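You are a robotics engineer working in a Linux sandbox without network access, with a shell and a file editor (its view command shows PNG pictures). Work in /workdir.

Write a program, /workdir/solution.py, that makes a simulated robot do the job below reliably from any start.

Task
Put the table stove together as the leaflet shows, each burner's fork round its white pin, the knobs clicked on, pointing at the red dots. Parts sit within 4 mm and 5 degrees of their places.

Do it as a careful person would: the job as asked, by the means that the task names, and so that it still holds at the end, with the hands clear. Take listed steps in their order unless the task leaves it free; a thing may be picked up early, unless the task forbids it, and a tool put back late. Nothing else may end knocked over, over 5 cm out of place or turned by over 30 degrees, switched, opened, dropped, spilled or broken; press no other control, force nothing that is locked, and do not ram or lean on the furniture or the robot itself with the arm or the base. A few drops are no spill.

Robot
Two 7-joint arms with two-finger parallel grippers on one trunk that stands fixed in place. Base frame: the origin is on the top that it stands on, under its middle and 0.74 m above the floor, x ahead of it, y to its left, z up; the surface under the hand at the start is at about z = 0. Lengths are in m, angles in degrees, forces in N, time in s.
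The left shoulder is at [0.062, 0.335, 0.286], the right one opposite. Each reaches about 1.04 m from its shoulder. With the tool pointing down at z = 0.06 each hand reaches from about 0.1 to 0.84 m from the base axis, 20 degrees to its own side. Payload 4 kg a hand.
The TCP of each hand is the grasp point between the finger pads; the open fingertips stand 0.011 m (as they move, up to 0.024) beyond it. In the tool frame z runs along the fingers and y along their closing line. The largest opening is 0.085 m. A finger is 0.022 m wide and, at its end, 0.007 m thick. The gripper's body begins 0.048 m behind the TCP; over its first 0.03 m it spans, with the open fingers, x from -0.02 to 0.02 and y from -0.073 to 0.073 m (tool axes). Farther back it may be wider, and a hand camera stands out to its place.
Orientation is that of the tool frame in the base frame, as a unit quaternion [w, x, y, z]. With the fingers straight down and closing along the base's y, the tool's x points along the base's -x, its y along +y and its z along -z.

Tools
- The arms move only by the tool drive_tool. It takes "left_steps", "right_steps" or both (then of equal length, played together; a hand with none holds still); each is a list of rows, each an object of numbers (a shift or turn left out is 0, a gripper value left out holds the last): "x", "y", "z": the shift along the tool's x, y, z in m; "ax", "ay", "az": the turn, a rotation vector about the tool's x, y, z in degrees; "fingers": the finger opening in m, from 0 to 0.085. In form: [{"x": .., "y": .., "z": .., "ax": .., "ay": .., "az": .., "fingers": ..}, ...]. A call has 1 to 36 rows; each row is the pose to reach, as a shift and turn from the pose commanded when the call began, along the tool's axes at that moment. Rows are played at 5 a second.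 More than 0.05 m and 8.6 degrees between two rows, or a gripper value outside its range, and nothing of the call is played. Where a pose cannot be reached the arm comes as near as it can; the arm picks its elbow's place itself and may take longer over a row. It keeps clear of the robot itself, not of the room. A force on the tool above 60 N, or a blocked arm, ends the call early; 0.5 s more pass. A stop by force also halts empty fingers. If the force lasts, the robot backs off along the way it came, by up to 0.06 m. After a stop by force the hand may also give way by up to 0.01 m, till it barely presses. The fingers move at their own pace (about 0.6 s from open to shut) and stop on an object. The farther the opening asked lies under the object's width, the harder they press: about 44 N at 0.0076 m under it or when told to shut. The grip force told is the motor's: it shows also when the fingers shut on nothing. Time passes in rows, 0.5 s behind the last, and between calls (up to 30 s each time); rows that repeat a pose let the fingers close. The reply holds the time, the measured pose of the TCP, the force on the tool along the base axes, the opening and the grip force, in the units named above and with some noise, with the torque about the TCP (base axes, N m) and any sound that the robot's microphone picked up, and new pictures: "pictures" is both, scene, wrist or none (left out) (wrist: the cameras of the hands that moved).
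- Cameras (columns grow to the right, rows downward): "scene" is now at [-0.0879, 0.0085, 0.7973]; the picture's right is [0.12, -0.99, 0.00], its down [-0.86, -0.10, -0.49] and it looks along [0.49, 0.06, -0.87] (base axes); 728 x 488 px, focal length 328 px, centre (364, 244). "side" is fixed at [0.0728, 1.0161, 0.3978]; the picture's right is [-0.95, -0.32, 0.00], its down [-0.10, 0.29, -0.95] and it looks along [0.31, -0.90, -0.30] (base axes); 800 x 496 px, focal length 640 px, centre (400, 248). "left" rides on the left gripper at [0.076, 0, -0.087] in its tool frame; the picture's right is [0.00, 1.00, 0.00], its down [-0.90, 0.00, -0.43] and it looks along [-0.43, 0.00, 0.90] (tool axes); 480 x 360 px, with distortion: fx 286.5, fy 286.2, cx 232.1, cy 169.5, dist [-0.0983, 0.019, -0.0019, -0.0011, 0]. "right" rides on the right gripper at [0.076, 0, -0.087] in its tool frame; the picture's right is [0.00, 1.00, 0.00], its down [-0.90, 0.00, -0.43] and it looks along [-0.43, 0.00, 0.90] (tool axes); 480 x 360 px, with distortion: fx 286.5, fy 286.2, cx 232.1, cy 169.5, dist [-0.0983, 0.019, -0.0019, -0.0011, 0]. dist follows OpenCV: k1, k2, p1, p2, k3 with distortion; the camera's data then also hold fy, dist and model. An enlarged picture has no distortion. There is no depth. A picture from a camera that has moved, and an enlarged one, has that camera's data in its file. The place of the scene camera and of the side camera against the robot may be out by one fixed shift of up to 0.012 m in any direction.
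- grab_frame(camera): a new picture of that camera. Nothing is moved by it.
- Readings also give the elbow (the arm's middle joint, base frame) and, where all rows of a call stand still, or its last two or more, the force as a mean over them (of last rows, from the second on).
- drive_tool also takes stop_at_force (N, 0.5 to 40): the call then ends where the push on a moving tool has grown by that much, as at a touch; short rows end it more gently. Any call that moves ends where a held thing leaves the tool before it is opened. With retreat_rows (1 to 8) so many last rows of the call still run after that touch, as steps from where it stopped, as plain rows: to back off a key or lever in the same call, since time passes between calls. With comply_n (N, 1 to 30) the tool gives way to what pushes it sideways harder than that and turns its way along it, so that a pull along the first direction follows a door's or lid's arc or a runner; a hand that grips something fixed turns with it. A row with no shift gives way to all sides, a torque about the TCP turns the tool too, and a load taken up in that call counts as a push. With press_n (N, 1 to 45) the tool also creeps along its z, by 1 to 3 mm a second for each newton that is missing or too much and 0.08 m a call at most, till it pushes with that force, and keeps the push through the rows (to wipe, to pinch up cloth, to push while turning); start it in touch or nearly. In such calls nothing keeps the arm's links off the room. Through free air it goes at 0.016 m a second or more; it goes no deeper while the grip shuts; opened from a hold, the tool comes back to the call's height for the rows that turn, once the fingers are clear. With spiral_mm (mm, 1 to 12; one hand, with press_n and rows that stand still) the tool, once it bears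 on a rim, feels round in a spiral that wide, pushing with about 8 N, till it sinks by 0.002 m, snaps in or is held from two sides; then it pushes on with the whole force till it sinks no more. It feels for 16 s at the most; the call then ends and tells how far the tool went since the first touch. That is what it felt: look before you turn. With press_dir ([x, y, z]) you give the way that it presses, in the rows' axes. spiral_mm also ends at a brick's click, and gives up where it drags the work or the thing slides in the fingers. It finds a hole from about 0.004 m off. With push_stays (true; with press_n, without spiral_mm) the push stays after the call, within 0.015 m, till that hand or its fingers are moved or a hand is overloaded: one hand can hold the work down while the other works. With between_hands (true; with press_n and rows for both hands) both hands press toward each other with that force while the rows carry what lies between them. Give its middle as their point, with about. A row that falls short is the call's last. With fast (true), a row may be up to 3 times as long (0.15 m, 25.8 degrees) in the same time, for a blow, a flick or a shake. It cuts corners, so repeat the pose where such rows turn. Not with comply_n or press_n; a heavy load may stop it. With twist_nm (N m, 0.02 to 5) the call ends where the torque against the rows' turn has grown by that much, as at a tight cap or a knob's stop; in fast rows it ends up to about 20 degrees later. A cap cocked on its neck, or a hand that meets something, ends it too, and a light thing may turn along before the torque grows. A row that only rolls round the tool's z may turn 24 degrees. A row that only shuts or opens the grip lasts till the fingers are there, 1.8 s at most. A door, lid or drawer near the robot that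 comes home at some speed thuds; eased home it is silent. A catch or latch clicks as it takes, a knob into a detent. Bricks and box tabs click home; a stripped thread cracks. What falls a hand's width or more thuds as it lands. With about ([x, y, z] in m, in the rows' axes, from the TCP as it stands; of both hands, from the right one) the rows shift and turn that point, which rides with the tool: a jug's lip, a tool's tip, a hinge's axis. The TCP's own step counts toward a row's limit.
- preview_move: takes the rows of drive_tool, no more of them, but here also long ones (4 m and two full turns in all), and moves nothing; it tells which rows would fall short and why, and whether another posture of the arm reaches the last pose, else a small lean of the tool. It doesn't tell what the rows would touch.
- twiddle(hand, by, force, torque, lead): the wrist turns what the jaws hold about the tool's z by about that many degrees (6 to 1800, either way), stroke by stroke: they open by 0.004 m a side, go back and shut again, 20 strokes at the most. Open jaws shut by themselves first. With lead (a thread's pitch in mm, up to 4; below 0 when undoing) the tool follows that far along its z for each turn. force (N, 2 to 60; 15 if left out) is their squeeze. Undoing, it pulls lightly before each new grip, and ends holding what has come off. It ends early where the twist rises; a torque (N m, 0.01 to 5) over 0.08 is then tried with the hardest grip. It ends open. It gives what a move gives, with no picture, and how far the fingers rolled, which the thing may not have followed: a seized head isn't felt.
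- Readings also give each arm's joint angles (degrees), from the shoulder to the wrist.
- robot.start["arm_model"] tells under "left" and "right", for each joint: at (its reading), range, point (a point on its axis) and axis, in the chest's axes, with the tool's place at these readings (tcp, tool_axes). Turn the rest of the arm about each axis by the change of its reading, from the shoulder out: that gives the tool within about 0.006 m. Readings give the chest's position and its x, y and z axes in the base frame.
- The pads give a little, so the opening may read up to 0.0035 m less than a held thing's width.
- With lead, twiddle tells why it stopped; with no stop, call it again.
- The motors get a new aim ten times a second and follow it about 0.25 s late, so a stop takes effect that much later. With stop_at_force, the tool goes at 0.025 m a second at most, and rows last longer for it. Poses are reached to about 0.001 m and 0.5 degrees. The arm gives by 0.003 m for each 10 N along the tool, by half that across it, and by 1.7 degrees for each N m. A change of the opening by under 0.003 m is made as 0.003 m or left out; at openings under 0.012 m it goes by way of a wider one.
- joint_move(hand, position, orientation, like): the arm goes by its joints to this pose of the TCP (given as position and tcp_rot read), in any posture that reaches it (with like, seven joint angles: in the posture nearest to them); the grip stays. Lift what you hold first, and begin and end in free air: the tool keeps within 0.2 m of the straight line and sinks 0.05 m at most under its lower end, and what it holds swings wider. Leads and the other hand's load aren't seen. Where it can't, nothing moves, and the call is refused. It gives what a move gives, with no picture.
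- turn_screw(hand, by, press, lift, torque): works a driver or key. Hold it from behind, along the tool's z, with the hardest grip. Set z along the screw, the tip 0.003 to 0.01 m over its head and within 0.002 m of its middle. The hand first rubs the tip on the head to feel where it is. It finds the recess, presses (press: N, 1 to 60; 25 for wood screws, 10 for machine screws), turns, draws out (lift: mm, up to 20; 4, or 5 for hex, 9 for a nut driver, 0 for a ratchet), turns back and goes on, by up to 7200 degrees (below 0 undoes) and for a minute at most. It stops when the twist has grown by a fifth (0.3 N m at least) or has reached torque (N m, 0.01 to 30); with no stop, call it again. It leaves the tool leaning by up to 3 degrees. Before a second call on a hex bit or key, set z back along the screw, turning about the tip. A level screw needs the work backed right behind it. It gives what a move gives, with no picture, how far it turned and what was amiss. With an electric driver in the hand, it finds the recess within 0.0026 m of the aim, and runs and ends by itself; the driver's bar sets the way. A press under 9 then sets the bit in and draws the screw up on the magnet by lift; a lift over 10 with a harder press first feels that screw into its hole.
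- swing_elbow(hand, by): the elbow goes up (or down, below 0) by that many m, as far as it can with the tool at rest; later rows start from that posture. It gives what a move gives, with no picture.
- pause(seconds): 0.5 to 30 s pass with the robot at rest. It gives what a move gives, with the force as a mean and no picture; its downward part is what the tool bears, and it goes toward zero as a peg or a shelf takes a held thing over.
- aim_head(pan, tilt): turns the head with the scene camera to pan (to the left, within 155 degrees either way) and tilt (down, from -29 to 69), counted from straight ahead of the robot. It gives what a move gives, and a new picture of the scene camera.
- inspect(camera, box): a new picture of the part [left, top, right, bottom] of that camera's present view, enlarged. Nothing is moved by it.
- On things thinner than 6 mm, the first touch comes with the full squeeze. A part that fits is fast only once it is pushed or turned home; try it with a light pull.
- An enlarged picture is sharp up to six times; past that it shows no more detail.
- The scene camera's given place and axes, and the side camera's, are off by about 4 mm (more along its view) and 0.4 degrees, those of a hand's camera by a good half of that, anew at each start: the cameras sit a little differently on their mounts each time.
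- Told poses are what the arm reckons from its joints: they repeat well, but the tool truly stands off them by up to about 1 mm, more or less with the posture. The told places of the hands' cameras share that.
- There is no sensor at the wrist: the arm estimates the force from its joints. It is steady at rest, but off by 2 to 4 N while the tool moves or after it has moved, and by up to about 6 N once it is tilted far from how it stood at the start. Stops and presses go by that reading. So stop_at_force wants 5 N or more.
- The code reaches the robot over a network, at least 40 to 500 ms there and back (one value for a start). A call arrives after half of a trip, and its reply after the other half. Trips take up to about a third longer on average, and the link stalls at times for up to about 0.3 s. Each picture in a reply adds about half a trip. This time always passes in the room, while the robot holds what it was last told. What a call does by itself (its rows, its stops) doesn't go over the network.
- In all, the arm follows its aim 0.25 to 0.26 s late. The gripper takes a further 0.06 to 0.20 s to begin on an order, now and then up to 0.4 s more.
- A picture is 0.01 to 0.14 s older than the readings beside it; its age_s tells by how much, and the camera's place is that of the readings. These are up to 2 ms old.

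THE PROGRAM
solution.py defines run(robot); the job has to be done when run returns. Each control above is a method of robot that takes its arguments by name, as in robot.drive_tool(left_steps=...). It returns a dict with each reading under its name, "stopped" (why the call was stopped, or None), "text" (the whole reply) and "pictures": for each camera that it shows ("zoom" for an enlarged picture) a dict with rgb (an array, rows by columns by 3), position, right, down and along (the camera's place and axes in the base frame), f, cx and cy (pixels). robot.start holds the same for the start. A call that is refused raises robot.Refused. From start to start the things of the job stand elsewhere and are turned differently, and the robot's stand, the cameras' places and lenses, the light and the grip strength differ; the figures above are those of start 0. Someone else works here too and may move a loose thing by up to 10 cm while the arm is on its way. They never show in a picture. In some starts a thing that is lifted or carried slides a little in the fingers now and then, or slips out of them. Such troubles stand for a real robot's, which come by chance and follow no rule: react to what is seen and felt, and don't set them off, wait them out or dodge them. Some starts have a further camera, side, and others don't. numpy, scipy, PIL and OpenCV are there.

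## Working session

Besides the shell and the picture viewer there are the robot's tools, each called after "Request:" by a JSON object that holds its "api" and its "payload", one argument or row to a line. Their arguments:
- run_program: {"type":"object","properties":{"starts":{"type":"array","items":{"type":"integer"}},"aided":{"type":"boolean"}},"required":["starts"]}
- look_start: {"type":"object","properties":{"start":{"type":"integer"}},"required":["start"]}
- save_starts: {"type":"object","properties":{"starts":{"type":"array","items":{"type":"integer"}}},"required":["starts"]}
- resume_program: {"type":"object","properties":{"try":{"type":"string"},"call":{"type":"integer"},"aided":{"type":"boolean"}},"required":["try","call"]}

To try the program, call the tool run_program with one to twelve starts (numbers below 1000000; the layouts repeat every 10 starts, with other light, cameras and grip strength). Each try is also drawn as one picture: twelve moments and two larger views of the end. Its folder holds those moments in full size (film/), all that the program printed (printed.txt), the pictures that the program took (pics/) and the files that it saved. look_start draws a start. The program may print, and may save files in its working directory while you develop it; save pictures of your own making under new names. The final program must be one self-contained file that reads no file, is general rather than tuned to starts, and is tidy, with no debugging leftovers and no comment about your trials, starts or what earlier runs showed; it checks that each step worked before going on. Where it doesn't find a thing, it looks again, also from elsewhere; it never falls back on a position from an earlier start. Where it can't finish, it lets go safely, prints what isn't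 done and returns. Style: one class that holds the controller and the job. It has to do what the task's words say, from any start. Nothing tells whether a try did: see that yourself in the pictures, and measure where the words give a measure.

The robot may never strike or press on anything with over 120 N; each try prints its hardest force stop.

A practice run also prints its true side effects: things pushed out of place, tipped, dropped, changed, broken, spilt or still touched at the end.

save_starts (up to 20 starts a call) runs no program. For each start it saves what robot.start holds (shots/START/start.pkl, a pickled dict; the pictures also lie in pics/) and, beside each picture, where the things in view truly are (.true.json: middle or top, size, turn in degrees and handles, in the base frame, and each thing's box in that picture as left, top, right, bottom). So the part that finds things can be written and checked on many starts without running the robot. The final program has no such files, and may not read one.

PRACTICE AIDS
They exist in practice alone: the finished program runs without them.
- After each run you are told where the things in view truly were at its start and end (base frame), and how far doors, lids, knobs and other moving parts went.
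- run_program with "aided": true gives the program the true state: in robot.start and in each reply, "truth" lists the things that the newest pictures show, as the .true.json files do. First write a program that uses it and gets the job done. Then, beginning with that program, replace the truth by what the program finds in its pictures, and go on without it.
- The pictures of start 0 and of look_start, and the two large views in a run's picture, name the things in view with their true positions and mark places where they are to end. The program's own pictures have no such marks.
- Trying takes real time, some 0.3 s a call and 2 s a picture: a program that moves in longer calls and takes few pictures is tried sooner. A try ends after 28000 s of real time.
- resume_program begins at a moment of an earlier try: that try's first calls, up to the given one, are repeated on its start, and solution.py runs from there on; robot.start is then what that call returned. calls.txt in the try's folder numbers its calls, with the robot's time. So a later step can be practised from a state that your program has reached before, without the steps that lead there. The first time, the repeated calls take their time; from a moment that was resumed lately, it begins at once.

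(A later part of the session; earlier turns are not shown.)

```bash
cd /workdir && wc -l src/*.py dev/* && cat src/a_geo.py
```

```text
  341 src/a_geo.py
  309 src/b_see.py
  371 src/c_ctl.py
  209 src/d_job.py
    3 dev/brief.sh
    5 dev/build.sh
   20 dev/e1.py
   32 dev/e2.py
   27 dev/e3.py
   34 dev/e4.py
   53 dev/geo.py
   73 dev/lib0.py
  100 dev/log.py
   15 dev/mont.py
   18 dev/ov.py
   21 dev/slides.py
   19 dev/t1.py
   44 dev/tune.py
   33 dev/viz.py
 1727 total
"""Assembles the two-burner table stove in the order of its leaflet.

Lengths are millimetres, angles degrees, poses 4x4 matrices in the base frame. Every thing is a
union of upright prisms in its own frame. The same prisms give the edges that are matched in the
pictures and the obstacles that the arms keep clear of.
"""
import itertools
from types import SimpleNamespace

import cv2
import numpy as np
from scipy.spatial.transform import Rotation

X, Y, Z = 0, 1, 2
SERIALS = itertools.count()  # every thing and shape carries one, so that it equals only itself
inv = np.linalg.inv


# ---------------------------------------------------------------- poses

def turn(axis, degrees):
    """The pose(s) turned about one coordinate axis."""
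    angle = np.radians(degrees)
    pose = np.tile(np.eye(4), np.shape(angle) + (1, 1))
    i, j = (axis + 1) % 3, (axis + 2) % 3
    pose[..., i, i] = pose[..., j, j] = np.cos(angle)
    pose[..., j, i], pose[..., i, j] = np.sin(angle), -np.sin(angle)
    return pose


def shift(x=0., y=0., z=0.):
    """The pose(s) shifted along the coordinate axes."""
    offset = np.stack(np.broadcast_arrays(x, y, z), -1)
    pose = np.tile(np.eye(4), offset.shape[:-1] + (1, 1))
    pose[..., :3, 3] = offset
    return pose


def pose_of(twist):
    """The pose for a shift (three numbers) and a rotation vector (three more)."""
    pose = shift(*twist[:3])
    pose[:3, :3] = Rotation.from_rotvec(twist[3:], degrees=True).as_matrix()
    return pose


def twist_of(pose):
    return np.r_[pose[:3, 3], Rotation.from_matrix(pose[:3, :3]).as_rotvec(degrees=True)]


def moved(pose, points):
    return points @ pose[..., :3, :3].swapaxes(-1, -2) + pose[..., None, :3, 3]


def length(vectors):
    return np.sqrt((vectors * vectors).sum(-1))


def unit(vectors):
    return vectors / (length(vectors)[..., None] + 1e-9)


def apart(a, b):
    """The level distance between the origins of poses."""
    return length(a[..., :2, 3] - b[..., :2, 3])


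def tilt_of(pose):
    return np.degrees(np.arccos(np.clip(pose[..., 2, 2], -1, 1)))


def level(pose, height=0.):
    """The upright pose at this height with the same place and heading."""
    return shift(*pose[:2, 3], height) @ turn(Z, np.degrees(np.arctan2(pose[1, 0], pose[0, 0])))


def grid(*axes):
    """All combinations of the given values, as one flat array for each axis."""
    return [values.ravel() for values in np.meshgrid(*axes, indexing='ij')]


def steps(reach, pitch):
    count = int(round(reach / pitch))
    return np.arange(-count, count + 1) * float(pitch)


# ---------------------------------------------------------------- shapes

UNSEEN, FACE, OUTER, INNER, BLACK, WHITE = range(6)  # which edges of a prism show in pictures


def disc(radius, low, high, look=FACE, hole=0., x=0., y=0.):
    return x, y, 0., 0., radius, hole, low, high, look


def block(x, y, half_x, half_y, low, high, look=FACE):
    return x, y, half_x, half_y, 0., 0., low, high, look


def four_ways(x, y, half_x, half_y, *rest):
    return [(x, y, half_x, half_y, *rest), (-y, x, half_y, half_x, *rest),
            (-x, -y, half_x, half_y, *rest), (y, -x, half_y, half_x, *rest)]


def outline(prism, pitch):
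    """Rows of point, direction and facing (1 top, -1 bottom, 0 upright) along a prism's edges."""
    x, y, half_x, half_y, radius, hole, low, high, look = prism
    rim, rows = [], []
    for r in filter(None, (radius * (look != INNER), hole * (look != OUTER))):
        count = int(np.clip(2 * np.pi * r / pitch, 12, 72))
        for a in np.arange(count) * 2 * np.pi / count:
            rim.append((x + r * np.cos(a), y + r * np.sin(a), -np.sin(a), np.cos(a)))
    if not radius:
        corners = np.array([x, y]) + np.array([(1, 1), (-1, 1), (-1, -1), (1, -1)]) * (half_x, half_y)
        for a, b in zip(corners, np.roll(corners, -1, 0)):
            count = int(np.clip(length(b - a) / pitch, 1, 40))
            rim += [(*(a + (b - a) * (i + .5) / count), *unit(b - a)) for i in range(count)]
            rows += [(*a, z, 0, 0, 1, 0) for z in np.arange(low + pitch / 2, high, pitch)]
    for px, py, dx, dy in rim:
        rows += [(px, py, high, dx, dy, 0, 1), (px, py, low, dx, dy, 0, -1)]
    return np.array(rows, float)


def shape(name, prisms, pitch=3., **traits):
    prisms = np.array(prisms, float)
    outlines = [outline(prism, pitch) for prism in prisms]
    edges = np.vstack(outlines)
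    owner = np.repeat(np.arange(len(prisms)), [len(rows) for rows in outlines])
    low, high = edges[:, :3].min(0), edges[:, :3].max(0)
    return SimpleNamespace(serial=next(SERIALS), name=name, prisms=prisms, points=edges[:, :3], ways=edges[:, 3:6], facing=edges[:, 6],
                           owner=owner, look=prisms[owner, 8], pitch=pitch, low=low, high=high, radius=high[0], **traits)


def level_distance(prisms, x, y):
    """Signed distance from the prisms' cross sections; the last axis runs over the prisms."""
    x, y = x - prisms[:, 0], y - prisms[:, 1]
    a, b = abs(x) - prisms[:, 2], abs(y) - prisms[:, 3]
    outer = np.hypot(np.maximum(a, 0), np.maximum(b, 0)) + np.minimum(np.maximum(a, b), 0) - prisms[:, 4]
    return np.where(prisms[:, 5] > 0, np.maximum(outer, prisms[:, 5] - np.hypot(x, y)), outer)


def distance(prisms, points):
    """Signed distance of points from the nearest prism."""
    a = level_distance(prisms, points[..., :1], points[..., 1:2])
    b = np.maximum(prisms[:, 6] - points[..., 2:], points[..., 2:] - prisms[:, 7])
    return (np.hypot(np.maximum(a, 0), np.maximum(b, 0)) + np.minimum(np.maximum(a, b), 0)).min(-1)


def pierced(prisms, points, rays, start=-999., end=999.):
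    """Whether each line, between `start` and `end` along its ray, runs through one of the prisms."""
    rays = np.where(abs(rays) < 1e-6, 1e-6, rays)[:, None]
    points = points[:, None]
    half = prisms[:, 2:4] + prisms[:, 4:5]
    a = (np.c_[prisms[:, :2] - half, prisms[:, 6]] - points) / rays
    b = (np.c_[prisms[:, :2] + half, prisms[:, 7]] - points) / rays
    enter, leave = np.maximum(np.minimum(a, b).max(-1), start), np.minimum(np.maximum(a, b).min(-1), end)
    line, prism = np.nonzero(enter < leave)
    along = np.linspace(enter[line, prism], leave[line, prism], 9)
    spots = points[line, 0] + along[..., None] * rays[line, 0]
    inside = level_distance(prisms[prism], spots[..., 0], spots[..., 1]).min(0, initial=1) < 1e-6
    return np.bincount(line[inside], minlength=len(points)) > 0


def thing(kind, pose):
    return SimpleNamespace(serial=next(SERIALS), kind=kind, pose=pose, station=None)


# ---------------------------------------------------------------- the stove and its parts
# plane: the height of the outline that is looked for first. fold: how many ways round it fits, 0 for any.
# seat: its place at a station. lead: how far above the seat it is still clear of the stove's fittings.
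# width, opening: the fingers on it and round it. tip: the fingertips' height on it.
# holds: where it may be gripped, as x, y and the turn of the hand.

STATIONS = (-92., 92.)
ACROSS = [(0, 0, 0)]
BESIDE_FORK = [(0, 0, angle + side) for side in (90, 270) for angle in (0, -15, 15, -30, 30)]


def burner(name, r):
    prongs = [block(x, r + 5.1, 1.6, 6.3, 17, 24.2) for x in (-5.3, 5.3)]
    return shape(name, [disc(r, 24, 31, hole=r - 3.7), disc(r, 17, 24, UNSEEN), disc(11.7, 0, 17, UNSEEN), *prongs],
                 2., colour='steel', plane=31, fold=1, seat=(0, 0, 76), lead=42,
                 width=2 * r, opening=2 * r + 18, tip=18.5, holds=BESIDE_FORK)


def flame_ring(name, r):
    return shape(name, [disc(r, 12, 19, hole=r - 4.7), disc(r, 7, 12, UNSEEN), disc(r - 6, 0, 7, UNSEEN)],
                 colour='brass', plane=19, fold=0, seat=(0, 0, 100), lead=18,
                 width=2 * r, opening=2 * r + 18, tip=8.5, holds=ACROSS)


def cap(name, r):
    return shape(name, [disc(r + .2, 6, 11), disc(r / 2, 11, 16, UNSEEN), disc(r - 8, 0, 6, UNSEEN)],
                 colour='black', plane=11, fold=0, seat=(0, 0, 113), lead=14,
                 width=2 * r - .5, opening=2 * r + 18, tip=7, holds=ACROSS)


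PAN = shape('drip pan', [disc(65, 2, 16, OUTER, 60.5), disc(60.5, 0, 2.3, INNER, 40.2)],
            colour='steel', plane=16, fold=0, seat=(0, 0, 70), lead=48,
            width=4.7, opening=22, tip=7, holds=[(0, 62.5, 0), (0, -62.5, 0)])
SUPPORT = shape('pan support',
                four_ways(72, 0, 2, 72, 0, 0, 28, 40, BLACK) + four_ways(72, 72, 2.1, 2.1, 0, 0, 0, 40, BLACK)
                + four_ways(72, 0, 2, 2, 0, 0, 40, 63.5, BLACK) + four_ways(50, 0, 24, 2.1, 0, 0, 63.5, 74, BLACK),
                6., colour='black', plane=34, fold=4, seat=(0, 0, 70), lead=16,
                width=4.7, opening=25, tip=62, holds=[(40, 0, 0), (-40, 0, 0)])
KNOB_RING = shape('knob ring', [disc(23.4, 0, 9, hole=11.2)],
                  2., colour='chrome', plane=9, fold=0, seat=(0, -123, 70), lead=30,
                  width=47.2, opening=64, tip=1.5, holds=ACROSS)
KNOB = shape('gas knob', [disc(17.8, 0, 8, BLACK), block(0, 0, 5.3, 17.2, 8, 27, BLACK), block(0, 9.8, 1.8, 6.9, 27, 27.1, WHITE)],
             2., colour='black', plane=5, fold=1, seat=(0, -123, 80), lead=20,
             width=11.9, opening=28, tip=10, holds=[(0, 0, 90), (0, 0, 270)])
BURNERS = burner('large burner', 27), burner('small burner', 21)
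FLAME_RINGS = flame_ring('large flame ring', 27), flame_ring('small flame ring', 21)
CAPS = cap('large burner cap', 28), cap('small burner cap', 22)
LEAFLET_ORDER = [(kind, station)
                 for pair in ((PAN, PAN), BURNERS, FLAME_RINGS, CAPS, (SUPPORT, SUPPORT), (KNOB_RING, KNOB_RING), (KNOB, KNOB))
                 for station, kind in enumerate(pair)]
PARTS = list({kind.name: kind for kind, _ in LEAFLET_ORDER}.values())


def fittings(x, pin):
    """Cups, plate, socket, pin, red dot, boss and spindle of one station."""
    cups = [disc(9.4, 70, 76, BLACK, x=x + a, y=b) for a in (-72, 72) for b in (-72, 72)]
    return cups + [disc(39.2, 70, 72, x=x), disc(17, 72, 92, UNSEEN, 12.5, x), disc(2.5, 72, 113, UNSEEN, x=x, y=pin),
                   disc(3.7, 70, 70.1, x=x, y=-92), disc(10.6, 70, 76, UNSEEN, x=x, y=-123),
                   disc(3, 76, 95, UNSEEN, x=x, y=-123)]


STOVE = shape('stove', [block(0, -33.8, 190, 125, 0, 70, UNSEEN), block(199, -33.8, 9, 110, 0, 55, UNSEEN)]
              + fittings(STATIONS[0], 32.5) + fittings(STATIONS[1], 26.5), 4., colour=None, plane=70, fold=1)
LEAFLET = shape('leaflet', [block(0, 152, 210, 152, -3, 0), block(0, 152, 205, 147, -150, -3, UNSEEN)], 10.)
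LEAFLET_SLOPE = 61
TRUNK = shape('trunk', [disc(54, 0, 85), block(-30, 0, 108, 30, 80, 112), block(-140, 0, 85, 80, 720, 900)]
              + [block(4 - .21 * z, 0, 32, 22, z, z + 100) for z in range(110, 720, 100)], 99.)
COLUMN = shape('column', [disc(50, 0, 200), disc(62, 200, 340)], 99.)


# ---------------------------------------------------------------- the arms

HANDS = ('left', 'right')
SHOULDER = {'left': shift(60, 330, 285.7), 'right': shift(60, -330, 285.7)}
JOINT_SIGNS = {'left': np.array([-1, 1, 1, 1, 1, 1, 1]), 'right': np.array([1, 1, -1, 1, -1, 1, -1])}
UPPER_ARM, FOREARM, WRIST_TO_TOOL = 420.8, 314.3, 309.5
LOWEST = np.array([-150, -60, -1, 14, -80, 4, -163])
HIGHEST = np.array([150, 110, 1, 142.5, 80, 112, 163])
PARKED = {'left': np.array([62., -5, 0, 100, 0, 85, 0]), 'right': np.array([-62., -5, 0, 100, 0, 85, 0])}
LINKS = [shape('upper arm', [disc(55, -UPPER_ARM, 50)], 99.), shape('forearm', [disc(50, -FOREARM, 50)], 99.),
         shape('hand', [disc(50, -WRIST_TO_TOOL, 0), block(30, 0, 75, 75, -150, 25)], 99.)]
FINGERS_DOWN = turn(Y, 180)
WIDE_OPEN = 85.


def links(hand, joints):
    """The poses of elbow, wrist and tool."""
    q = np.moveaxis(joints, -1, 0)
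    elbow = SHOULDER[hand] @ turn(Z, q[0]) @ turn(Y, q[1]) @ turn(Z, q[2]) @ shift(z=UPPER_ARM)
    wrist = elbow @ turn(Y, q[3]) @ shift(z=FOREARM)
    return elbow, wrist, wrist @ turn(Z, q[4]) @ turn(Y, q[5]) @ turn(Z, q[6] + 180) @ shift(z=WRIST_TO_TOOL)


def joints_for(hand, tool):
    """The joint angles for tool poses, with the elbow straight above the line from shoulder to wrist."""
    wrist = (inv(SHOULDER[hand]) @ tool @ shift(z=-WRIST_TO_TOOL))[..., :3, 3]
    span = length(wrist)
    bend = np.arccos(np.clip((span ** 2 - UPPER_ARM ** 2 - FOREARM ** 2) / (2 * UPPER_ARM * FOREARM), -1, 1))
    slope = np.arccos(wrist[..., 2] / span) - np.arctan2(FOREARM * np.sin(bend), UPPER_ARM + FOREARM * np.cos(bend))
    swing = np.arctan2(wrist[..., 1], wrist[..., 0])
    rest = turn(Y, -np.degrees(slope + bend)) @ turn(Z, -np.degrees(swing)) @ tool @ turn(Z, 180)
    return np.degrees(np.stack([swing, slope, 0 * swing, bend, np.arctan2(rest[..., 1, 2], rest[..., 0, 2]),
                                np.arccos(np.clip(rest[..., 2, 2], -1, 1)),
                                np.arctan2(rest[..., 2, 1], -rest[..., 2, 0])], -1))


def strain(joints):
    """A cost that grows toward the joints' limits and is infinite past them."""
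    room = np.minimum(joints - LOWEST, HIGHEST - joints)
    cost = (np.clip(1 - room[..., 3:] / (5, 40, 8, 25), 0, 1) ** 2).sum(-1) + np.clip(1 - joints[..., 3] / 35, 0, 1)
    return np.where(room.min(-1) < 0, np.inf, cost + .3 * (joints[..., 6] / 160) ** 2)


def fingertip(opening):
    """How far the fingertips stand beyond the tool point; they swing on parallel links."""
    return 10.6 + 57.15 * (np.sqrt(1 - ((opening / 2 - 5) / 57.15) ** 2) - .7547)


def finger_sections(opening, side):
    """Rows of balls (x, y, z, radius) in the tool frame, from a finger's tip back to its knuckle."""
    tip = fingertip(opening)
    rows = [[(x, side * (opening / 2 + r), tip - back, r) for x in xs]
            for back, r, xs in ((3.5, 3.5, (-7.5, 0, 7.5)), (11, 3.8, (-7.2, 0, 7.2)), (21, 5.5, (-5.5, 5.5)),
                                (33, 8, (-4, 4)), (47, 13, (0,)))]
    return [np.array(row) for row in rows + [[(0, side * (42 + opening / 7), -63, 20)]]]


def hand_balls(opening):
    body = [(0, 0, -72, 26), (0, 0, -105, 42), (0, 0, -150, 45), (0, 0, -200, 47), (0, 0, -255, 48),
            (76, -22, -100, 26), (76, 22, -100, 26), (45, 0, -125, 32)]
    return np.vstack(finger_sections(opening, 1) + finger_sections(opening, -1) + [body])


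def clearance(hand, joints, balls, obstacles):
    """For each posture and each obstacle, the gap to the arm and to the balls that ride on the tool."""
    elbow, wrist, tool = links(hand, joints)
    limb = np.array([(0, 0, -back) for back in (0, 80, 160, 240)], float)
    centres = np.concatenate([moved(elbow, limb[:3]), moved(wrist, limb), moved(tool, balls[:, :3])], -2)
    radii = np.broadcast_to(np.r_[[52.] * 7, balls[:, 3]], centres.shape[:-1])
    gaps = np.empty(joints.shape[:-1] + (len(obstacles),))
    for i, obstacle in enumerate(obstacles):
        kind, local = obstacle.kind, moved(inv(obstacle.pose), centres)
        gap = np.maximum(kind.low - local, local - kind.high).max(-1) - radii
        near = gap < 30
        gap[near] = distance(kind.prisms, local[near]) - radii[near]
        gaps[..., i] = gap.min(-1)
    return gaps


LEANS = np.array([0, 8, -8, 16, -16, 23, -23, 30, -30])
HOVER = shift(z=-100)
TABLE_LEAD = 30
RELAY_COST = 2.


def grips_for(kind):
    """Tool poses in the part's frame and what each costs. The hand leans about its closing line only."""
    hold, lean = grid(np.arange(len(kind.holds)), LEANS)
    x, y, angle = np.array(kind.holds, float)[hold].T
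    corner = -6 * np.clip(lean / 15, -1, 1)
    height = kind.tip + (11 - abs(corner)) * abs(np.sin(np.radians(lean)))
    grips = (shift(x, y, height) @ turn(Z, angle) @ FINGERS_DOWN @ turn(Y, lean)
             @ shift(-corner, 0, -fingertip(kind.width)))
    return grips, abs(lean) / 30 + ((lean - 3) / 22) ** 2 + (((angle + 45) % 90 - 45) / 35) ** 2


def same_ways(kind):
    """The turns that leave a part as it is."""
    return turn(Z, np.arange(0, 360, 360 / kind.fold if kind.fold else 15))


def way_length(a, b):
    """About how far the arm's parts go between two postures."""
    return length(np.subtract(a, b) * (6, 6, 3, 4, 2, 3, .8))
```

```bash
cd /workdir && cat src/b_see.py
```

```text
# ---------------------------------------------------------------- pictures

FAINTEST_EDGE = .045  # change of colour for each pixel, as a share of the brightness


def slopes(rgb):
    """The colour gradients, a weight that evens out brightness, and the edges' doubled directions."""
    smooth = cv2.GaussianBlur(rgb, (0, 0), .8)
    gx, gy = (cv2.Sobel(smooth, -1, *order, scale=1 / 8) for order in ((1, 0), (0, 1)))
    weight = 1 / (cv2.GaussianBlur(rgb.mean(2), (0, 0), 2) + 30)
    xx, yy, xy = (gx * gx).sum(2), (gy * gy).sum(2), (gx * gy).sum(2)
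    field = np.dstack([yy - xx, -2 * xy]) / (xx + yy + (1.5 * FAINTEST_EDGE / weight) ** 2)[..., None]
    return gx, gy, weight, field


def view_of(picture, mount):
    """A picture prepared for matching. `mount` is the correction of its camera's given place."""
    pose = shift(*1000 * np.asarray(picture['position']))
    pose[:3, :3] = Rotation.from_matrix(np.transpose([picture[axis] for axis in ('right', 'down', 'along')])).as_matrix()
    rgb = picture['rgb'].astype(np.float32)
    gx, gy, weight, field = slopes(rgb)
    free = np.zeros(rgb.shape[:2], np.uint8)
    free[3:-3, 3:-3] = 1
    return SimpleNamespace(pose=pose @ mount, f=picture['f'], centre=np.array([picture['cx'], picture['cy']]) - .5,
                           rgb=rgb, gx=gx, gy=gy, weight=weight, field=field, free=free)


def remounted(view, mount):
    return SimpleNamespace(**{**vars(view), 'pose': view.pose @ mount})


def pixels(view, points, camera=None):
    local = moved(inv(view.pose if camera is None else camera), points)
    return local[..., :2] / np.maximum(local[..., 2:], 1) * view.f + view.centre


def pixel_size(view, points):
    return np.maximum(moved(inv(view.pose), points)[..., 2], 1) / view.f


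def lookup(image, spots):
    """The pixels nearest to the spots; the picture's border stands for all that lies outside."""
    rows, columns = image.shape[:2]
    return image[np.clip(spots[..., 1] + .5, 0, rows - 1).astype(int), np.clip(spots[..., 0] + .5, 0, columns - 1).astype(int)]


def blank_out(view, balls):
    """Marks as hidden what lies behind the hull of these balls (x, y, z, radius)."""
    circle = turn(Z, np.arange(0, 360, 30))[:, :2, 0]
    radii = balls[:, 3] / pixel_size(view, balls[:, :3]) + 3
    rim = pixels(view, balls[:, :3])[:, None] + radii[:, None, None] * circle
    cv2.fillConvexPoly(view.free, cv2.convexHull(np.clip(rim, -9999, 9999).reshape(-1, 2).astype(np.int32)), 0)


def in_sight(view, points, others):
    """Which points lie in the picture with neither the fingers nor one of the other things before them."""
    seen = lookup(view.free, pixels(view, points)) > 0
    for other in others:
        local = moved(inv(other.pose), np.vstack([points[seen], view.pose[:3, 3]]))
        rays = local[-1] - local[:-1]
        seen[seen] = ~pierced(other.kind.prisms, local[:-1], unit(rays), 1.5, length(rays)[:, None])
    return seen


def visible_edges(view, kind, pose, others=()):
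    """The edge points that should show: rims of faces turned to the camera, and black prisms' contours.

    Returns their places and directions in the kind's frame, and which side of each is the brighter.
    """
    rays = unit((inv(pose) @ view.pose)[:3, 3] - kind.points)
    index = np.flatnonzero(np.where(kind.look == BLACK, True, (kind.look != UNSEEN) & (kind.facing * rays[:, 2] > .15)))
    index = index[in_sight(view, moved(pose, kind.points[index]), [thing(kind, pose), *others])]
    points, ways, rays, look = kind.points[index], kind.ways[index], rays[index], kind.look[index]
    side = unit(np.cross(ways, rays))
    black = kind.prisms[kind.prisms[:, 8] == BLACK]
    contour = pierced(black, points - .4 * side, rays) * 1. - pierced(black, points + .4 * side, rays)
    keep = ((look != BLACK) | (contour != 0)) & (abs((ways * rays).sum(1)) < .93)
    return points[keep], ways[keep], np.select([look == BLACK, look == WHITE], [contour, -1.], 0)[keep]


def projected(view, poses, points, ways):
    spots = pixels(view, moved(poses, points))
    return spots, unit(pixels(view, moved(poses, points + .5 * ways)) - spots)


def doubled(ways):
    return np.stack([ways[..., 0] ** 2 - ways[..., 1] ** 2, 2 * ways[..., 0] * ways[..., 1]], -1)


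def agreement(view, edges, poses, blur):
    """For each pose, how well each edge point lies on an edge of the picture that runs the same way."""
    spots, ways = projected(view, poses, *edges[:2])
    field = cv2.GaussianBlur(view.field, (0, 0), blur) if blur > .5 else view.field
    return (lookup(field, spots) * doubled(ways)).sum(-1) * lookup(view.free, spots)


def nearest_edges(view, pose, edges, reach):
    """Looks across each edge point for the picture's edge. Returns its pixel, the normal and whether it is there."""
    spots, ways = projected(view, pose, *edges[:2])
    normals = ways[:, ::-1] * (-1, 1)
    offsets = steps(reach + 1, .5)
    probe = (spots[:, None] + offsets[:, None] * normals[:, None]).astype(np.float32)
    gx, gy = (cv2.remap(image, probe, None, cv2.INTER_CUBIC) for image in (view.gx, view.gy))
    across, along = (gx * axis[:, None, :1] + gy * axis[:, None, 1:] for axis in (normals, ways))
    size = length(across)
    strength = (size - length(along)) * lookup(view.weight, probe)
    strength *= np.where(across.sum(2) * edges[2][:, None] < 0, .4, 1)
    peak = (size >= np.roll(size, 1, 1)) & (size > np.roll(size, -1, 1)) & (strength > FAINTEST_EDGE)
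    peak[:, [0, -1]] = False
    merit = np.where(peak, np.sqrt(abs(strength)) * np.exp(-(offsets / reach) ** 2), 0)
    best, row = np.clip(merit.argmax(1), 1, len(offsets) - 2), np.arange(len(spots))
    before, at, after = (size[row, best + i] for i in (-1, 0, 1))
    offset = offsets[best] + .25 * np.clip((before - after) / (before - 2 * at + after - 1e-6), -1, 1)
    return spots + offset[:, None] * normals, normals, peak.any(1)


def adjust(views, kind, place, spread, reaches, others=()):
    """Fits a kind's edges to the views by robust least squares.

    `place(x)` gives the thing's pose and a correction of the cameras for the unknowns x, whose
    likely sizes are `spread`. `reaches` tell how far to look for edges in each round.
    """
    spread = np.array(spread, float)
    x = np.zeros(len(spread))
    for reach in reaches:
        pose, mount = place(x)
        pairs = []
        for view in views:
            seen = remounted(view, mount)
            edges = visible_edges(seen, kind, pose, others)
            if len(edges[0]):
                span = max(reach / np.median(pixel_size(seen, moved(pose, edges[0]))), 1.5)
                spots, normals, there = nearest_edges(seen, pose, edges, span)
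                pairs.append((view, edges[0][there], spots[there], normals[there], span))
        if not pairs:
            break

        def misses(x):
            pose, mount = place(x)
            return np.concatenate([((pixels(view, moved(pose, points), view.pose @ mount) - spots) * normals).sum(1)
                                   for view, points, spots, normals, _ in pairs])

        scale = np.concatenate([np.full(len(points), span / 3) for _, points, _, _, span in pairs])
        miss = misses(x)
        slope = np.transpose([(misses(x + .01 * change) - miss) / .01 for change in np.diag(spread)])
        step = np.zeros(len(x))
        for _ in range(6):
            weighted = slope.T * (.3 / (scale ** 2 + (miss + slope @ step) ** 2))
            step = -np.linalg.solve(weighted @ slope + np.eye(len(x)), weighted @ miss + x / np.maximum(spread, 1e-9))
        x = x + step * spread
    return x


def sighting(view, kind, pose, others=()):
    """A thing at this pose, with the share of its visible edges that the picture bears out."""
    found = thing(kind, pose)
    edges = visible_edges(view, kind, pose, others)
    found.count, found.share, found.shown = len(edges[0]), 0., 0.
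    if found.count > 8:
        found.pixel = float(np.median(pixel_size(view, moved(pose, edges[0]))))
        slack = max(.55 / found.pixel, 1.)
        spots, _, there = nearest_edges(view, pose, edges, slack)
        found.share = np.mean(there & (length(spots - pixels(view, moved(pose, edges[0]))) < slack))
        found.shown = in_sight(view, moved(pose, kind.points[::5]), others).mean()
    found.evidence = found.count * kind.pitch * (found.share - .45)
    return found


def refined(view, kind, pose, spread, reaches, others=()):
    x = adjust([view], kind, lambda x: (pose @ pose_of(x), np.eye(4)), spread, reaches, others)
    return sighting(view, kind, pose @ pose_of(x), others)


def best_of(view, kind, pose, changes, pitch, others=()):
    """Of the changes of a pose, the one that suits the picture best, and how well."""
    edges = visible_edges(view, kind, pose, others)
    if not len(edges[0]):
        return 0., pose
    blur = .4 * pitch / np.median(pixel_size(view, moved(pose, edges[0])))
    scores = (agreement(view, edges, pose @ changes, blur) - .4).sum(-1)
    return scores.max(), pose @ changes[scores.argmax()]


def settle(view, kind, pose, reach, turns=(0,), others=()):
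    """Finds a level thing that lies within `reach` of a pose and is turned by about one of `turns`."""
    pitch = max(reach / 4, 1.)
    changes = shift(*grid(steps(reach, pitch), steps(reach, pitch)))
    tries = [best_of(view, kind, pose @ turn(Z, angle), changes, pitch, others) for angle in turns]
    pose = max(tries, key=lambda attempt: attempt[0])[1]
    return refined(view, kind, pose, (4, 4, 0, 0, 0, 5 * bool(kind.fold)), (pitch + 1, 1.5, 1, .7), others)


def plan_view(view, image, area, height, pitch):
    """The image as seen from above on the plane at `height`, over area = (x0, y0, x1, y1)."""
    to_camera = inv(view.pose) @ shift(area[0], area[1], height)
    lens = np.array([[view.f, 0, view.centre[0]], [0, view.f, view.centre[1]], [0, 0, 1]])
    size = tuple(int((area[i + 2] - area[i]) / pitch) + 1 for i in (0, 1))
    return cv2.warpPerspective(image, lens @ to_camera[:3, [0, 1, 3]] * (pitch, pitch, 1), size,
                               flags=cv2.INTER_LINEAR | cv2.WARP_INVERSE_MAP)


def candidates(view, kind, area, height, count):
    """Poses in the area at which the kind's main outline may lie, best first."""
    size = kind.high[0] - kind.low[0]
    pitch, z = (4. if size > 140 else 1.5), height + kind.plane
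    area = np.add(area, np.multiply((-1, -1, 1, 1), size / 2))
    pixel = float(np.median(pixel_size(view, np.array([[*area[:2], z], [*area[2:], z]]))))
    rgb = cv2.GaussianBlur(view.rgb, (0, 0), np.clip(.4 * pitch / pixel, .3, 4))
    field = slopes(plan_view(view, rgb, area, z, pitch))[3] * plan_view(view, view.free, area, z, pitch)[..., None]
    low, high = kind.prisms[kind.owner, 6:8].T
    cut = (low <= kind.plane) & (kind.plane <= high) & (kind.facing > 0)
    half = int(length(kind.points[:, :2]).max() / pitch) + 2
    angles = np.arange(0, 360 / kind.fold, 500 / size ** .8) if size > 140 else [0]
    scores = []
    for angle in angles:
        spots = np.round(moved(turn(Z, angle), kind.points[cut])[:, :2] / pitch).astype(int) + half
        kernel = np.zeros((2 * half + 1, 2 * half + 1, 2), np.float32)
        np.add.at(kernel, (spots[:, 1], spots[:, 0]), doubled(moved(turn(Z, angle), kind.ways[cut])) / cut.sum())
        scores.append(sum(cv2.filter2D(field[..., i], -1, kernel[..., i], borderType=cv2.BORDER_CONSTANT) for i in (0, 1)))
    score, which = np.max(scores, 0), np.argmax(scores, 0)
    poses = []
    while len(poses) < count and score.max() > .2:
        row, column = np.unravel_index(score.argmax(), score.shape)
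        poses.append(shift(area[0] + column * pitch, area[1] + row * pitch, height) @ turn(Z, angles[which[row, column]]))
        cv2.circle(score, (int(column), int(row)), int(size / pitch / 3), 0, -1)
    return poses


def greenness(rgb):
    red, green, blue = np.moveaxis(np.log(rgb + 8), -1, 0)
    return np.minimum(green - (red + blue) / 2, 2 * (green - red))


def colour_fits(view, kind, pose):
    """Whether the top faces have the kind's colour."""
    x, y = grid(*[np.linspace(-kind.radius, kind.radius, 31)] * 2)
    inside = level_distance(kind.prisms, x[:, None], y[:, None]) < -1.2
    top = np.where(inside, kind.prisms[:, 7], 0).max(1)
    spots = pixels(view, moved(pose, np.c_[x, y, top][inside.any(1)]))
    colours = lookup(view.rgb, spots)[lookup(view.free, spots) > 0]
    if len(colours) < 5:
        return False
    yellowness = np.median((colours[:, 0] - colours[:, 2]) / (colours[:, 0] + colours[:, 2] + 20))
    if kind.colour == 'brass' or yellowness > .25:
        return kind.colour == 'brass' and yellowness > .11
    if kind.colour == 'black':
        return np.percentile(colours.mean(1), 25) < .75 * np.median(view.rgb[::8, ::8])
    return kind.colour == 'chrome' or np.median(greenness(colours)) < .12


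def recognise(view, kind, pose, reach, others=()):
    """The part of this kind that stands about there, turned any way, or None."""
    if kind.fold == 4:
        found = settle(view, kind, pose, reach + 8, steps(9, 3), others)
    else:
        found = settle(view, kind, pose, reach, np.arange(0, 360, 15) if kind is KNOB else (0,), others)
        if kind in BURNERS and found.share > .4:
            found = settle(view, kind, found.pose, 0, np.arange(0, 360, 5), others)
    return found if found.share > .6 and found.shown > .45 and colour_fits(view, kind, found.pose) else None


def parts_in(view, kinds, area, others):
    """The parts that stand on the table within the area; where two readings overlap the stronger counts."""
    found = []
    for kind in kinds:
        for pose in candidates(view, kind, area, 0, 3 if kind.radius > 60 else 6):
            if in_sight(view, moved(pose, kind.points[::9]), others).mean() > .4:
                found.append(recognise(view, kind, pose, 3, others))
    kept = []
    for part in sorted(filter(None, found), key=lambda part: -part.evidence):
        if not any(overlap(part, other) for other in kept):
            kept.append(part)
    return kept


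def overlap(a, b):
    return apart(a.pose, b.pose) < .75 * (a.kind.radius + b.kind.radius) and abs(a.pose[2, 3] - b.pose[2, 3]) < 30


def find_table(views):
    """The pose and the half sizes of the green top, with x pointing away from the robot."""
    area, pitch, green = (-400, -1300, 1150, 1300), 5, 0
    for view in views:
        green |= (plan_view(view, greenness(cv2.GaussianBlur(view.rgb, (0, 0), 1)), area, 0, pitch) > .1).astype(np.uint8)
    _, labels, stats, _ = cv2.connectedComponentsWithStats(cv2.morphologyEx(green, cv2.MORPH_OPEN, np.ones((9, 9))))
    large = np.flatnonzero(stats[1:, cv2.CC_STAT_AREA] > (150 / pitch) ** 2) + 1
    if not len(large):
        return None
    spots = np.argwhere(np.isin(labels, large))[:, ::-1] * pitch + area[:2]
    centre, size, angle = cv2.minAreaRect(spots.astype(np.float32))
    quarters = round(angle / 90)
    return SimpleNamespace(pose=shift(*centre) @ turn(Z, angle - 90 * quarters), half=np.roll(size, quarters) / 2)


def find_leaflet(view, table, others):
    """The leaflet's board, which stands on the table and faces the robot."""
    upright = turn(Z, -90) @ turn(X, LEAFLET_SLOPE)
    x, y = grid(steps(table.half[0] - 150, 8), steps(table.half[1] - 200, 8))
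    edges = LEAFLET.points[LEAFLET.facing > 0][:240:2], LEAFLET.ways[LEAFLET.facing > 0][:240:2]
    edges = [part[:int(((LEAFLET.owner == 0) & (LEAFLET.facing > 0)).sum()) // 2] for part in edges]
    tries = []
    for angle in steps(12, 3):
        poses = table.pose @ shift(x, y) @ turn(Z, angle) @ upright
        scores = agreement(view, edges, poses, 1.2).mean(-1)
        tries.append((scores.max(), poses[scores.argmax()] @ inv(upright)))
    foot = max(tries, key=lambda attempt: attempt[0])[1]
    x = adjust([view], LEAFLET, lambda x: (foot @ pose_of(x) @ upright, np.eye(4)), (9, 9, 4, 0, 2, 2), (10, 6, 4), others)
    return sighting(view, LEAFLET, foot @ pose_of(x) @ upright, others)
```

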